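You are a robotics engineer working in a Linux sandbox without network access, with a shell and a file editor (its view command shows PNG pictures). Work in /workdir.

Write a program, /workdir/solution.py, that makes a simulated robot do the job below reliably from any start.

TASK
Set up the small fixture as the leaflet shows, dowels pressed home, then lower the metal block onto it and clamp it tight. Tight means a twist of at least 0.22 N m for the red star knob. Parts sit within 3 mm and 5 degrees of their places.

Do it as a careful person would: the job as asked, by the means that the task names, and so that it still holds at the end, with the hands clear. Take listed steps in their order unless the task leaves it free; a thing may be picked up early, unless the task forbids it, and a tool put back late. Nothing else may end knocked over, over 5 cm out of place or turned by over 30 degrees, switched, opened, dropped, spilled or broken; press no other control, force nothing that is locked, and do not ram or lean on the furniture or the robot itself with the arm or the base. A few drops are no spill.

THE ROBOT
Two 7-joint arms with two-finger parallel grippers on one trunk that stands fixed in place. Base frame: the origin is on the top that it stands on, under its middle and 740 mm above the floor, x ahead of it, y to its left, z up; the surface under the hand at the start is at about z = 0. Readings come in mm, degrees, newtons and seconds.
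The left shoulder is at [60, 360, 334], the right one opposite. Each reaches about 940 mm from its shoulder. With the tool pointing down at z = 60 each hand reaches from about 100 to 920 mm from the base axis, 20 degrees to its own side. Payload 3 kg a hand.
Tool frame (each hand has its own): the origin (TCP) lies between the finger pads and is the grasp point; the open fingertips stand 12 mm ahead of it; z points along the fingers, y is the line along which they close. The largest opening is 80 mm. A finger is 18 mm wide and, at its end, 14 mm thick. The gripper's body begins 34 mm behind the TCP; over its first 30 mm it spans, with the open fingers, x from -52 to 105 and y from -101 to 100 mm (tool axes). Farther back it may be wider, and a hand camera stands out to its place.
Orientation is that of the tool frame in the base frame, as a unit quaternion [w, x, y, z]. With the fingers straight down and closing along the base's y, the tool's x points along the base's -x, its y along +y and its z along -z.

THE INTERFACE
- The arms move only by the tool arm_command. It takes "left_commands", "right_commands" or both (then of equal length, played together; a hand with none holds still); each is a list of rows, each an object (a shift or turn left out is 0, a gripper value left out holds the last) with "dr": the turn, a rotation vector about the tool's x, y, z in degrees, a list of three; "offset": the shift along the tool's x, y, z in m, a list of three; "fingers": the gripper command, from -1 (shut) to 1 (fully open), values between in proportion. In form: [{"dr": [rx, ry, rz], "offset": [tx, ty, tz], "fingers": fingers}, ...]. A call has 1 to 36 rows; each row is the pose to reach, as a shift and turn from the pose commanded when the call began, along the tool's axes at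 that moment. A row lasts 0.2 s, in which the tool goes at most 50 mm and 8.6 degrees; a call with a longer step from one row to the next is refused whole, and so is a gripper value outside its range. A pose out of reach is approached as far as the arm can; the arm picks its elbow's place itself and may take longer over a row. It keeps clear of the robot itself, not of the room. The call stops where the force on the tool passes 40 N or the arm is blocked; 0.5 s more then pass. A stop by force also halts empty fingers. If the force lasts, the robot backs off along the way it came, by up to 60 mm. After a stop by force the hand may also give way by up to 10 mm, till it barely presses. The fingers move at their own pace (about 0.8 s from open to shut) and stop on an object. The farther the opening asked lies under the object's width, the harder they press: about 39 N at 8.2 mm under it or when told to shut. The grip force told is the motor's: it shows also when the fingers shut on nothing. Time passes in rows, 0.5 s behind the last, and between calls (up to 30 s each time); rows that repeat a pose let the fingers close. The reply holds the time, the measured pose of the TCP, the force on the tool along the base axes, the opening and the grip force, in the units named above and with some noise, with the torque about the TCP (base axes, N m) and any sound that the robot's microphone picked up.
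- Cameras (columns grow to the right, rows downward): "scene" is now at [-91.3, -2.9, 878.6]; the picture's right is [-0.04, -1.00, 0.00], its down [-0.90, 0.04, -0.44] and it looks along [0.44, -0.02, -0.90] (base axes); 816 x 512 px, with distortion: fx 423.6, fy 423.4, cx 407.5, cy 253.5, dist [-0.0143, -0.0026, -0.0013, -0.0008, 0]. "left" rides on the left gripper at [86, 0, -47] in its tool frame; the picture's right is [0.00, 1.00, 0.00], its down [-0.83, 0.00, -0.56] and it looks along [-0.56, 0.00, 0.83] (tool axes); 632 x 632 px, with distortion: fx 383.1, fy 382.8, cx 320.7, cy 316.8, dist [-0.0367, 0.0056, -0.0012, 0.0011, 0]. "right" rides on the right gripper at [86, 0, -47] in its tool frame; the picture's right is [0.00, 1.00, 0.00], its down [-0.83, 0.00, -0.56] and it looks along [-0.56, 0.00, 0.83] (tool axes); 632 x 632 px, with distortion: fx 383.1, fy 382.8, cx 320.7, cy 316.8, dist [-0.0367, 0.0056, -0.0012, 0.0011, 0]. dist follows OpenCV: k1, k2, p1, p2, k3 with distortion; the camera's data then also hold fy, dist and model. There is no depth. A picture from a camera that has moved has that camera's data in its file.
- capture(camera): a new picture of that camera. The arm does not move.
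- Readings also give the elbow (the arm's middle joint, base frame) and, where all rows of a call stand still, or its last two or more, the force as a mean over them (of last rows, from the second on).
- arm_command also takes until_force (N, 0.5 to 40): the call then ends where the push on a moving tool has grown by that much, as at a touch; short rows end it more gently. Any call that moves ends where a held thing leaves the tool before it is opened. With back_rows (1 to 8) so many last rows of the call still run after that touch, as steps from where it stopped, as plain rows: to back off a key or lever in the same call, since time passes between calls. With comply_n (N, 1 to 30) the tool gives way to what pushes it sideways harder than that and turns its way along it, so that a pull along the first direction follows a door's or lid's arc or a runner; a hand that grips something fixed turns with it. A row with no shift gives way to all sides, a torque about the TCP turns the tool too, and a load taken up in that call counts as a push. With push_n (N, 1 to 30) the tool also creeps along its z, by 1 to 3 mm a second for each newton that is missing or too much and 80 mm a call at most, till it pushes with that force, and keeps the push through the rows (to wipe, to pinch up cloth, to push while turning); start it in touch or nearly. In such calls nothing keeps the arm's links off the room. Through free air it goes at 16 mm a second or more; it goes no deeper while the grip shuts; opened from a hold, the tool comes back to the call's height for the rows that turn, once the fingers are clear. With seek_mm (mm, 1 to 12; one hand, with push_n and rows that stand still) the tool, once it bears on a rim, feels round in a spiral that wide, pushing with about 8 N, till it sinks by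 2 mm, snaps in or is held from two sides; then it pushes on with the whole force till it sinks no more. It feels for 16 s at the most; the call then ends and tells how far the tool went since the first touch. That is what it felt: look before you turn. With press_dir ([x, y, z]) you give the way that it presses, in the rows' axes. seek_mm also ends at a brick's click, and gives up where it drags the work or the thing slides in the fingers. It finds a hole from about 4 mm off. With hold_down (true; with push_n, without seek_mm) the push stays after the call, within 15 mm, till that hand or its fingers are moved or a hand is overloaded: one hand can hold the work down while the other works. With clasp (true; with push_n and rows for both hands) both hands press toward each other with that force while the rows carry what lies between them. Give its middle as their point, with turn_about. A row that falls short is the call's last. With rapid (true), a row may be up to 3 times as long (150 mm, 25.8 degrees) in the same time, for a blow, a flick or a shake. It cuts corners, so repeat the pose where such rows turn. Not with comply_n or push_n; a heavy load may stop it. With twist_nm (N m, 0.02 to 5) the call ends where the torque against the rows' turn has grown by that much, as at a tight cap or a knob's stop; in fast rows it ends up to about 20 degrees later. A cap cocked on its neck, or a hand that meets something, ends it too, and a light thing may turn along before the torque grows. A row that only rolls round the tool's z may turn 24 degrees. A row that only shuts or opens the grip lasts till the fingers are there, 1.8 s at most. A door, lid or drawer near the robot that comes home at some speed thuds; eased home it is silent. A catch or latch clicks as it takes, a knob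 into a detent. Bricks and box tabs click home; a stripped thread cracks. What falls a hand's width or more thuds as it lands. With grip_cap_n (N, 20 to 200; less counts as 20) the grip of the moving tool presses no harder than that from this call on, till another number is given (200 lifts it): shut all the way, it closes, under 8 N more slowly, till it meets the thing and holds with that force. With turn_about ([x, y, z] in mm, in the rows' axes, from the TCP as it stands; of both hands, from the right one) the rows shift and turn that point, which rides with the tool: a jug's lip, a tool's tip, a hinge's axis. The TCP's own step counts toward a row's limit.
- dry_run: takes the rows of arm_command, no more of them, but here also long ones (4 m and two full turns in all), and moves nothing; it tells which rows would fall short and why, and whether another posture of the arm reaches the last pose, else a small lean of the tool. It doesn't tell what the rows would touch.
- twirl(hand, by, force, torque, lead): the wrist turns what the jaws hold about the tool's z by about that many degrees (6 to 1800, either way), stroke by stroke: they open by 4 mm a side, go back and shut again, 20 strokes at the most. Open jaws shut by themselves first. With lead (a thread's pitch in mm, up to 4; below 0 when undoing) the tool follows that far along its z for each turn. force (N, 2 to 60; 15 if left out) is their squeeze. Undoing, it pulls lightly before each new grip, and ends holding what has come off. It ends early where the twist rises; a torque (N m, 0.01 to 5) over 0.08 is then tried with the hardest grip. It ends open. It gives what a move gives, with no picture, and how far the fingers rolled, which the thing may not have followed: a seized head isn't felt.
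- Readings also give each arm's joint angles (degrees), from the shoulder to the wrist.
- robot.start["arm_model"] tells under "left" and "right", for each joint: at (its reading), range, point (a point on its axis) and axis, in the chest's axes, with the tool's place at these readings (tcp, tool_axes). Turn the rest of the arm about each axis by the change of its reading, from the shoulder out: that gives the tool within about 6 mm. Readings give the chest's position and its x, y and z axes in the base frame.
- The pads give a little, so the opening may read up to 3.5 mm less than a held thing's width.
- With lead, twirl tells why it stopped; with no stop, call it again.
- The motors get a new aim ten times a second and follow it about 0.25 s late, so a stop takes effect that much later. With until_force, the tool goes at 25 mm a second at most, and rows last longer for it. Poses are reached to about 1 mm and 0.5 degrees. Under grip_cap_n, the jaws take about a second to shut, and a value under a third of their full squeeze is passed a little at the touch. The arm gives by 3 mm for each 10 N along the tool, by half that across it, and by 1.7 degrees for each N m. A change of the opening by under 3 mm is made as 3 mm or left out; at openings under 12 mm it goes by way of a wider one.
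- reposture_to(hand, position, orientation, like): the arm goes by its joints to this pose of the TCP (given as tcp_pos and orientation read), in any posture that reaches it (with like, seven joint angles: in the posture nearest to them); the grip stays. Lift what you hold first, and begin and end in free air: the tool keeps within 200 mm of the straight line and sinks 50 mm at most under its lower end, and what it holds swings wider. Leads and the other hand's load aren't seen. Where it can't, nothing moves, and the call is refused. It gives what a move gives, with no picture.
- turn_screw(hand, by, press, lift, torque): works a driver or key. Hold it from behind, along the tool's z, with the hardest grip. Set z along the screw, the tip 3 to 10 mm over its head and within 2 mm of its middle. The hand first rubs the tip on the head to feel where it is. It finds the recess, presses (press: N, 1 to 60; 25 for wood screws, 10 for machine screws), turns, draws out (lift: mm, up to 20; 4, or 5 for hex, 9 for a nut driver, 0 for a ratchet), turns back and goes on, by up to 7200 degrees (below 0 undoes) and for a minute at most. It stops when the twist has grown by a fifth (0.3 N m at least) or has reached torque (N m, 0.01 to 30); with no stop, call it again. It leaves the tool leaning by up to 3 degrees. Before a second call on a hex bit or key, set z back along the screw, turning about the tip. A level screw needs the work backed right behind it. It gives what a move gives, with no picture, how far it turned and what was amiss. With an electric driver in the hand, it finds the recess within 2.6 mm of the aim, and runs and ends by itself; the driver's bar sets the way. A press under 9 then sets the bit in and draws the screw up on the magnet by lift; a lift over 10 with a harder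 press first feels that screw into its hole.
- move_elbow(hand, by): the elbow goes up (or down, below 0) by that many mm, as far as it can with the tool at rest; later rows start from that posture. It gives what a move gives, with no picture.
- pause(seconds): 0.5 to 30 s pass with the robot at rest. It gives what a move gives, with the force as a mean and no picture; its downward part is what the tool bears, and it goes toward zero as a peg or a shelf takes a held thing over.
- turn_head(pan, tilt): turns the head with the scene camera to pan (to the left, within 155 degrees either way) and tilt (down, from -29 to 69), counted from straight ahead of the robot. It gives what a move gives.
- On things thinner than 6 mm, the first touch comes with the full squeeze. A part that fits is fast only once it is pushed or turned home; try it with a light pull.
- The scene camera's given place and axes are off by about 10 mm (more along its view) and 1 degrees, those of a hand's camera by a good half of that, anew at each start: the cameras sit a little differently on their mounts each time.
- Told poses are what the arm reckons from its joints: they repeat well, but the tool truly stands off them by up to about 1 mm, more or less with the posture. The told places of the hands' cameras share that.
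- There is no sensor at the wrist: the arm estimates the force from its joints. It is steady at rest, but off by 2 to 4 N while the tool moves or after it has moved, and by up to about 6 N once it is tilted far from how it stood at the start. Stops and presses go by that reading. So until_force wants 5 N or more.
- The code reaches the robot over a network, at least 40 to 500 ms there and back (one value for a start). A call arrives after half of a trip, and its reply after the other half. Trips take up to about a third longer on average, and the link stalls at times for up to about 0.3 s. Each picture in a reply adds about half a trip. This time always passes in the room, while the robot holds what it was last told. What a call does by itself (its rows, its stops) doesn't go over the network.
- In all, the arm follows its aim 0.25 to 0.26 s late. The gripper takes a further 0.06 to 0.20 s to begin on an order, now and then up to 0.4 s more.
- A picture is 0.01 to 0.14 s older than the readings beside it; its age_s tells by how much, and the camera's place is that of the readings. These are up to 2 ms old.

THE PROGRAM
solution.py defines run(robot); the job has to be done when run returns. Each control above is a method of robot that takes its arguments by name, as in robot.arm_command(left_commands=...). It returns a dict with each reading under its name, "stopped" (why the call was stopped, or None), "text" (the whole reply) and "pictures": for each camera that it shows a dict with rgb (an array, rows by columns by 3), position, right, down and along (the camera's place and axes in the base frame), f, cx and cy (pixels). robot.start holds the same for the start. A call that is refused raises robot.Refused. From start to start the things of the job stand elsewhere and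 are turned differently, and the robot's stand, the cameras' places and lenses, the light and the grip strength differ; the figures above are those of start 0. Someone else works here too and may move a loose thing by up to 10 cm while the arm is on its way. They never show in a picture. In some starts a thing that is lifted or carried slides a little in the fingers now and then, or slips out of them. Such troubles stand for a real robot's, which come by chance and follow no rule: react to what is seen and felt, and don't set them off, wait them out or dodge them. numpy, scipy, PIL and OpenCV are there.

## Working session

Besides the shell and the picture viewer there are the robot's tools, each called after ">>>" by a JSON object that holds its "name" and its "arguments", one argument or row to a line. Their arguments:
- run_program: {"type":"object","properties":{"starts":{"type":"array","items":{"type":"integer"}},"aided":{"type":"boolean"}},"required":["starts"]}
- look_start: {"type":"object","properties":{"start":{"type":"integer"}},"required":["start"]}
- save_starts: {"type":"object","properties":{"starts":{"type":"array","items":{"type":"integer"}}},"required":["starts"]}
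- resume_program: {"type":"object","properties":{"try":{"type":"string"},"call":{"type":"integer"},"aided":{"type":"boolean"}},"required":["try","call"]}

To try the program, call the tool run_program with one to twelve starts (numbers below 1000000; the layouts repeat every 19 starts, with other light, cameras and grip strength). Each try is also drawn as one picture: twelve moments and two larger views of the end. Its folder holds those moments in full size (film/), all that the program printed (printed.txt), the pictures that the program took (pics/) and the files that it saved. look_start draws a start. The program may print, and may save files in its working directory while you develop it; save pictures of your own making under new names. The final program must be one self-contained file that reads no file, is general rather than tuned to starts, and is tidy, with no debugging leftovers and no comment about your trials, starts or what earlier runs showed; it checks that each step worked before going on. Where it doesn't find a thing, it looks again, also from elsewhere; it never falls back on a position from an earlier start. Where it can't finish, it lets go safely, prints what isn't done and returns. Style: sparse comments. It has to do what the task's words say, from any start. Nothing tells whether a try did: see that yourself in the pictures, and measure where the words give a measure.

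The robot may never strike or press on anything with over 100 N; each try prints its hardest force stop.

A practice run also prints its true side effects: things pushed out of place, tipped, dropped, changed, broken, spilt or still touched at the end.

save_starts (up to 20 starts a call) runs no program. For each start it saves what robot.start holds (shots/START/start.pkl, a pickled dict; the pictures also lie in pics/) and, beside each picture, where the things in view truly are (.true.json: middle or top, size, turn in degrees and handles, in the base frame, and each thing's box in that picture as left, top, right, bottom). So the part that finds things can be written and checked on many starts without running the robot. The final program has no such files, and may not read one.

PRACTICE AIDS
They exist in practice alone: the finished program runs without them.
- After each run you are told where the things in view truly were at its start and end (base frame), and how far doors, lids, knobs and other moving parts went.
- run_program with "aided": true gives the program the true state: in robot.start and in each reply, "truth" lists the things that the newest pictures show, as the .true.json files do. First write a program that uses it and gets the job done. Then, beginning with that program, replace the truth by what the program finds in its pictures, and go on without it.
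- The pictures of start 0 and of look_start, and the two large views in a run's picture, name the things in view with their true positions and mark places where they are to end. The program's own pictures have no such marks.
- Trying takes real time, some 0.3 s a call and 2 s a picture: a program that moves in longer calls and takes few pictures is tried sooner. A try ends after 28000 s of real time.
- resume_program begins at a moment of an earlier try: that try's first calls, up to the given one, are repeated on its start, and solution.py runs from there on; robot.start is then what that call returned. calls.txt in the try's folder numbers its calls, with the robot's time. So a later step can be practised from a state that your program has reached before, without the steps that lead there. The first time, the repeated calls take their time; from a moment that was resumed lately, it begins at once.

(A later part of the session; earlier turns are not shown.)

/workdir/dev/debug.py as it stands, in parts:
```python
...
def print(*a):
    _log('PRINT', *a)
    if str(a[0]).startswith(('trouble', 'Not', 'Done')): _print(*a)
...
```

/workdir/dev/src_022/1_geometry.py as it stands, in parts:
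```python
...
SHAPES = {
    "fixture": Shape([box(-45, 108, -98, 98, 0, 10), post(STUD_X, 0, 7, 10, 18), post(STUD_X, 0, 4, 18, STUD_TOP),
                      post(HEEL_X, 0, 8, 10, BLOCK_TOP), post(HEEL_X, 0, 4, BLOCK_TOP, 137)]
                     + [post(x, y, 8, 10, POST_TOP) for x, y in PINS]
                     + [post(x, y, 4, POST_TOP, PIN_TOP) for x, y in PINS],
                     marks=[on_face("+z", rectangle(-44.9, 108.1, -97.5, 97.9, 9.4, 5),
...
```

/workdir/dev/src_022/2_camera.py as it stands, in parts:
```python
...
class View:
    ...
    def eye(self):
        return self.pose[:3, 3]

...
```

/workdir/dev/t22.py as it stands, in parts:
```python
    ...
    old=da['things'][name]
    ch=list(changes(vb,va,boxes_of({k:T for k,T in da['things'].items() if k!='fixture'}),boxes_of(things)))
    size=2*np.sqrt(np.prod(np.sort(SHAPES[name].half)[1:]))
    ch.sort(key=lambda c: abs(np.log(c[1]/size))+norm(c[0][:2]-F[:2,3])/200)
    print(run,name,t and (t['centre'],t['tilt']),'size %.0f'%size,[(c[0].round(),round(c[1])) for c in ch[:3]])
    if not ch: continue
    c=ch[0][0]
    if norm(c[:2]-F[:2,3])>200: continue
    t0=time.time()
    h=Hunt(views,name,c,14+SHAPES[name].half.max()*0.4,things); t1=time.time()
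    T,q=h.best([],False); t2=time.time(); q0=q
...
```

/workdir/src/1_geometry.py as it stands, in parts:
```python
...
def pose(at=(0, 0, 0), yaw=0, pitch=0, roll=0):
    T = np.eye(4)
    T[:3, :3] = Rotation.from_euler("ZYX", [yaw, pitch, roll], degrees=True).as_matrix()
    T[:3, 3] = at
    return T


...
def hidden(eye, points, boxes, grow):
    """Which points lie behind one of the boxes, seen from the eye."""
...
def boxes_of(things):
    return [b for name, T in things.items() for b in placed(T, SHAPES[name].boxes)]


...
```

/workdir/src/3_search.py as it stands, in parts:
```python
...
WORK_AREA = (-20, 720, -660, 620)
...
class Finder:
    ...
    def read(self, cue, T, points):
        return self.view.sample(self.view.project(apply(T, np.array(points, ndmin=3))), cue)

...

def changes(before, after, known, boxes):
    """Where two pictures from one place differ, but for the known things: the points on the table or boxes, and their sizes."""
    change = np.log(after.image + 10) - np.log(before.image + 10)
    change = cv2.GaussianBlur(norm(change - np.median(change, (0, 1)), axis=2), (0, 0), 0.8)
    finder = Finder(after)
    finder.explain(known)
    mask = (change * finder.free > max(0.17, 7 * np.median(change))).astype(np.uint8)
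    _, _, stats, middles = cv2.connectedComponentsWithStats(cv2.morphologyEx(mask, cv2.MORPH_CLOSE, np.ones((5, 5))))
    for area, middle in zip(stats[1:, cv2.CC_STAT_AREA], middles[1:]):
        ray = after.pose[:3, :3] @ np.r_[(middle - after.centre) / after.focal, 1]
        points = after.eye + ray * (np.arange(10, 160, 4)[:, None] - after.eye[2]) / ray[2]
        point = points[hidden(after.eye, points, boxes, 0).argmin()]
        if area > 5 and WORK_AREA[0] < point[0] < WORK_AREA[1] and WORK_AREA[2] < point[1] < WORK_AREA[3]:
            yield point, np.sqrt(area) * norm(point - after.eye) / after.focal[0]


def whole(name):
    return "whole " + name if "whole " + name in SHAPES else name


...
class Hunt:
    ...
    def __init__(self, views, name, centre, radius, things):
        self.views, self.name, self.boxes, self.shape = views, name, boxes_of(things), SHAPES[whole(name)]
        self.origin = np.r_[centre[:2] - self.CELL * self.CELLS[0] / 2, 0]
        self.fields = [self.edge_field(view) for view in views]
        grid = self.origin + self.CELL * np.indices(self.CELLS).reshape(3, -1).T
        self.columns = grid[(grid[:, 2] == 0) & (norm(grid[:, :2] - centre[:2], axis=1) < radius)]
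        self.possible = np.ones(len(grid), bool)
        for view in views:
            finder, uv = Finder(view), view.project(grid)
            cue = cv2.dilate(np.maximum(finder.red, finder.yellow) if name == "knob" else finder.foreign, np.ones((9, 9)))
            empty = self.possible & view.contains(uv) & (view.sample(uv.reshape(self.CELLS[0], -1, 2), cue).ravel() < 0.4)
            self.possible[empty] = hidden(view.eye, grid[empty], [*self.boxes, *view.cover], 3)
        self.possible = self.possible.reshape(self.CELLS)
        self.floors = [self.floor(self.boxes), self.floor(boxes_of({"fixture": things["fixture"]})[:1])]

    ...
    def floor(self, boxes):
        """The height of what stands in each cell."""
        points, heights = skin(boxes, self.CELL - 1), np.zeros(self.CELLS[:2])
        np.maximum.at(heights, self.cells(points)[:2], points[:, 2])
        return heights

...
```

View /workdir/dev/a.png

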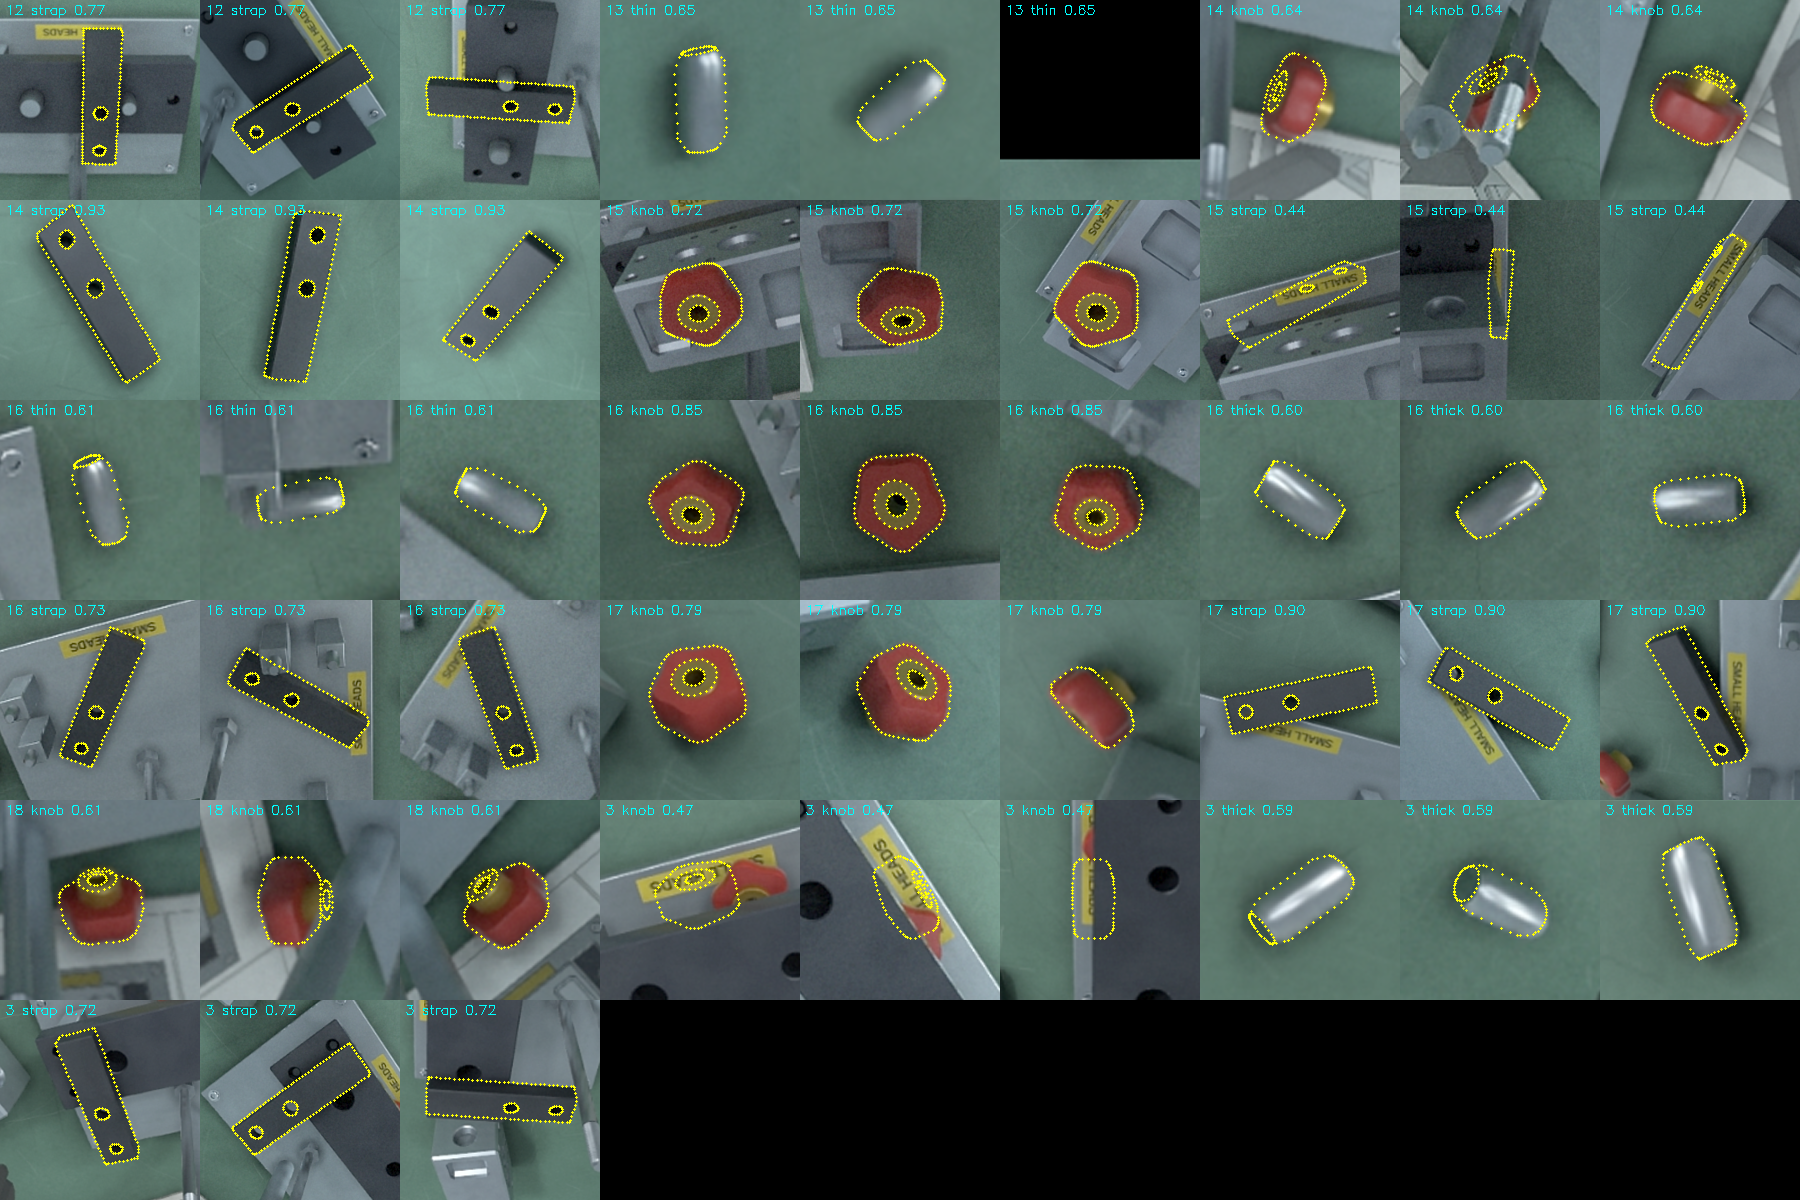

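View /workdir/dev/b.png

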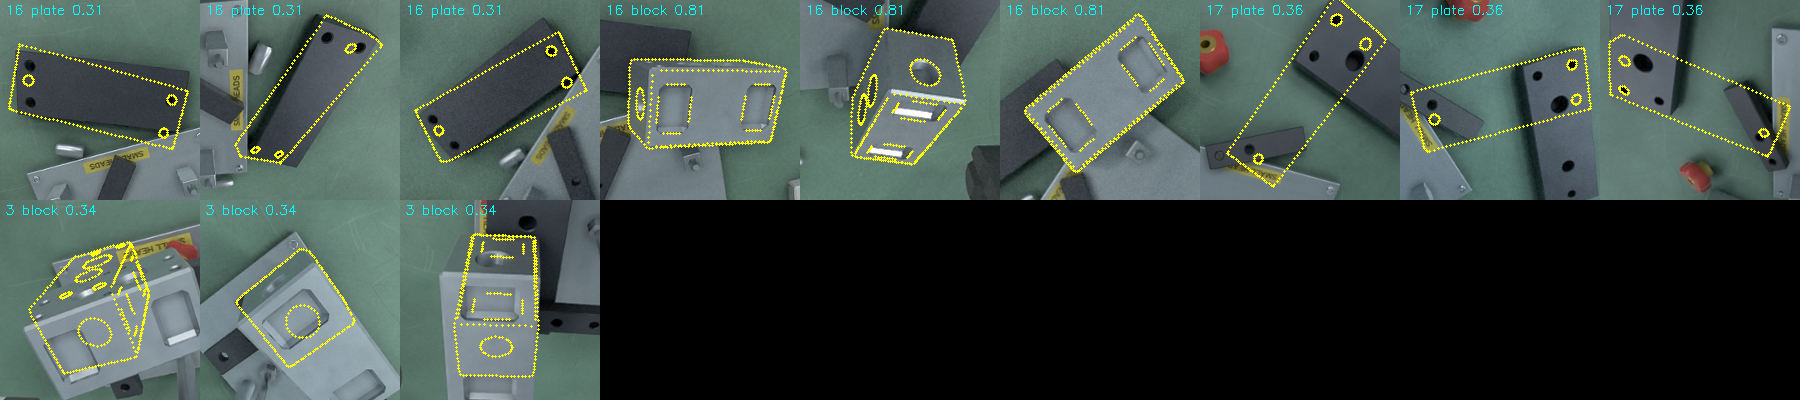

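```bash
cd /workdir; python3 - <<'E'
p='src/3_search.py'; s=open(p).read()
a=s.index('def changes('); b=s.index('def whole(')
s=s[:a]+'''def changes(before, after, boxes):
    """Where two pictures from one place differ: points on the table or on the boxes, with the patches' lengths."""
    change = np.log(after.image + 10) - np.log(before.image + 10)
    change = cv2.GaussianBlur(norm(change - np.median(change, (0, 1)), axis=2), (0, 0), 0.8)
    mask = cv2.morphologyEx((change > max(0.17, 7 * np.median(change))).astype(np.uint8), cv2.MORPH_CLOSE, np.ones((5, 5)))
    for outline in cv2.findContours(mask, cv2.RETR_EXTERNAL, cv2.CHAIN_APPROX_NONE)[0]:
        middle, radius = cv2.minEnclosingCircle(outline)
        ray = after.pose[:3, :3] @ np.r_[(middle - after.centre) / after.focal, 1]
        points = after.eye + ray * (np.arange(10, 160, 4)[:, None] - after.eye[2]) / ray[2]
        point = points[hidden(after.eye, points, boxes, 0).argmin()]
        if radius > 1.5 and WORK_AREA[0] < point[0] < WORK_AREA[1] and WORK_AREA[2] < point[1] < WORK_AREA[3]:
            yield point, 2 * radius * norm(point - after.eye) / after.focal[0]


'''+s[b:]
s=s.replace('''self.floors = [self.floor(self.boxes), self.floor(boxes_of({"fixture": things["fixture"]})[:1])]''','''self.floors = [self.floor(self.boxes), self.floor(boxes_of({"fixture": things["fixture"]})[:1]), np.zeros(self.CELLS[:2])]''')
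open(p,'w').write(s)
p='dev/t22.py'; s=open(p).read()
a=s.index("    ch=list("); b=s.index("    print(run,name")
s=s[:a]+'''    ch=list(changes(vb,va,boxes_of(things)))
    size=2*norm(SHAPES[name].half)
    loose=[T[:3,3] for k,T in da['things'].items() if k not in ('fixture','leaflet')]
    ch.sort(key=lambda c: abs(np.log(c[1]/size))+norm(c[0][:2]-F[:2,3])/200+2*(min(norm(P[:2]-c[0][:2]) for P in loose)<25))
'''+s[b:]
s=s.replace("14+SHAPES[name].half.max()*0.4","min(70,12+0.25*max(size,ch[0][1]))").replace(">200: continue",">215: continue")
open(p,'w').write(s)
E
cd dev; export OMP_NUM_THREADS=1 OPENBLAS_NUM_THREADS=1; (OUT=/workdir/dev/b.png timeout 550 python3 t22.py block plate > /tmp/o2.txt 2>&1 &) ; timeout 550 python3 t22.py thin thick knob strap; sleep 20; cat /tmp/o2.txt
```

```text
021_start12 knob None size 58 [(array([  96., -260.,   10.]), 65), (array([164., -82.,  10.]), 66), (array([173., 388.,  10.]), 47)]
021_start12 strap None size 102 [(array([275., -85.,  70.]), 98), (array([ 169., -386.,   10.]), 44), (array([ 310., -488.,   10.]), 59)]
   -> (array([272.53, -85.35,  74.17]), 1) 0.75 0.75 times 1 3 34
021_start13 thin ([170.0, 82.0, 6.0], 90) size 33 [(array([165.,  79.,  10.]), 39), (array([ 415., -299.,   10.]), 17), (array([ 421., -357.,   58.]), 18)]
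   -> (array([170.04,  82.28,   6.92]), 88) 0.66 0.66 times 1 1 2
021_start14 knob ([462.0, 2.0, 18.0], 90) size 58 [(array([ 481., -104.,   10.]), 67), (array([ 476., -186.,   10.]), 56), (array([519., -13.,  70.]), 48)]
   -> (array([ 494.78, -115.57,   11.33]), 51) 0.34 0.39 times 2 2 4
021_start14 strap ([193.0, -53.0, 6.0], 0) size 102 [(array([ 194., -409.,   10.]), 88), (array([204., 411.,  10.]), 111), (array([192., -53.,  10.]), 106)]
021_start15 knob ([308.0, 43.0, 138.0], 0) size 58 [(array([318.,  39., 130.]), 68), (array([ 175., -281.,   10.]), 21), (array([ 207., -266.,   10.]), 15)]
   -> (array([307.86,  42.21, 138.19]), 1) 0.50 0.72 times 2 3 5
021_start15 strap None size 102 [(array([320.,  39., 130.]), 70), (array([344., 169.,  10.]), 112), (array([62., 47., 10.]), 67)]
   -> (array([292.86,  46.77,  54.71]), 99) 0.39 0.39 times 1 2 28
021_start16 thin ([310.0, 166.0, 6.0], 90) size 33 [(array([176., 405.,  10.]), 82), (array([305., 175.,  10.]), 56), (array([288., 530.,  10.]), 229)]
021_start16 knob ([355.0, -78.0, 12.0], 0) size 58 [(array([182., 407.,  10.]), 99), (array([ 357., -100.,   10.]), 104), (array([282., 552.,  10.]), 293)]
021_start16 thick ([242.0, 35.0, 8.0], 90) size 36 [(array([241.,  35.,  10.]), 50), (array([ 399., -161.,   10.]), 45), (array([  95., -618.,   10.]), 21)]
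   -> (array([242.4 ,  33.94,   8.59]), 74) 0.54 0.59 times 1 1 2
021_start16 strap ([331.0, 30.0, 16.0], 180) size 102 [(array([330.,  31.,  14.]), 116), (array([ 184., -401.,   10.]), 36), (array([ 391., -329.,   10.]), 114)]
   -> (array([330.34,  31.26,  15.53]), 179) 0.73 0.73 times 1 2 30
021_start17 thin ([516.0, 220.0, 6.0], 90) size 33 [(array([508., 214.,  10.]), 35), (array([490., 127.,  10.]), 36), (array([212., 415.,  10.]), 127)]
021_start17 knob ([199.0, -115.0, 15.0], 39) size 58 [(array([ 201., -118.,   10.]), 72), (array([ 193., -395.,   10.]), 112), (array([ 473., -157.,   10.]), 71)]
   -> (array([ 198.47, -115.54,   13.71]), 39) 0.77 0.77 times 1 2 0
021_start17 thick ([501.0, 263.0, 8.0], 90) size 36 [(array([494., 253.,  10.]), 42), (array([167., 390.,  10.]), 91), (array([511., 311.,  10.]), 48)]
021_start17 strap ([267.0, -51.0, 13.0], 167) size 102 [(array([267., -48.,  10.]), 123), (array([ 270., -394.,   10.]), 115)]
   -> (array([266.93, -51.37,  13.57]), 167) 0.91 0.91 times 1 2 0
021_start18 thin ([272.0, 278.0, 14.0], 30) size 33 [(array([279., 272.,  10.]), 31), (array([189.,  60.,  10.]), 37), (array([ 202., -406.,   10.]), 134)]
021_start18 knob ([454.0, 75.0, 18.0], 90) size 58 [(array([466.,  21.,  26.]), 63), (array([501., 154.,  58.]), 68), (array([510.,  45.,  94.]), 86)]
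   -> (array([461.21,  13.4 ,  19.93]), 69) 0.32 0.40 times 2 1 3
021_start3 knob None size 58 [(array([ 307., -132.,   14.]), 73), (array([ 322., -182.,   70.]), 10), (array([ 225., -241.,   14.]), 10)]
   -> (array([ 292.62, -131.83,   10.29]), 79) 0.45 0.45 times 2 2 5
021_start3 thick None size 36 [(array([ 322., -179.,   70.]), 9), (array([ 325., -116.,   70.]), 9), (array([ 171., -377.,   10.]), 47)]
   -> (array([ 318.32, -187.45,   15.21]), 20) 0.27 0.30 times 1 2 2
021_start3 strap None size 102 [(array([ 349., -203.,   70.]), 102), (array([ 421., -256.,   10.]), 47), (array([ 171., -377.,   10.]), 47)]
   -> (array([ 347.7 , -199.2 ,   74.11]), 178) 0.72 0.72 times 1 2 22
021_start12 block None size 132 [(array([ 147., -208.,   10.]), 178), (array([ 404., -337.,   10.]), 173), (array([ 178., -620.,   10.]), 9)]
   -> (array([ 130.13, -243.14,   53.13]), 124) 0.30 0.33 times 1 3 45
021_start14 block ([222.0, -69.0, 34.0], 77) size 132 [(array([219., -64.,  10.]), 207), (array([ 202., -428.,   10.]), 149), (array([ 108., -485.,   10.]), 111)]
   -> (array([222.31, -67.86,  31.83]), 80) 0.29 0.60 times 1 3 41
021_start16 plate None size 169 [(array([217.,  53.,  10.]), 199), (array([ 180., -460.,   10.]), 248), (array([236., 302.,  10.]), 227)]
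   -> (array([222.33,  55.07,   8.68]), 179) 0.80 0.80 times 1 2 0
021_start16 block ([276.0, 132.0, 45.0], 12) size 132 [(array([289., 130.,  14.]), 170), (array([383., 247.,  10.]), 45), (array([180., 437.,  10.]), 169)]
   -> (array([274.75, 132.14,  45.79]), 12) 0.82 0.82 times 1 3 0
021_start17 plate ([178.0, 43.0, 9.0], 0) size 169 [(array([191., -10.,  10.]), 57), (array([160.,  91.,  10.]), 79), (array([138.,  -1.,  10.]), 58)]
   -> (array([213.37, -23.43,  14.73]), 173) 0.34 0.35 times 1 3 29
021_start3 block None size 132 [(array([ 349., -266.,   10.]), 320), (array([ 418., -295.,   10.]), 31), (array([ 171., -379.,   10.]), 50)]
   -> (array([ 309.04, -208.31,   60.85]), 101) 0.27 0.33 times 1 3 53
```

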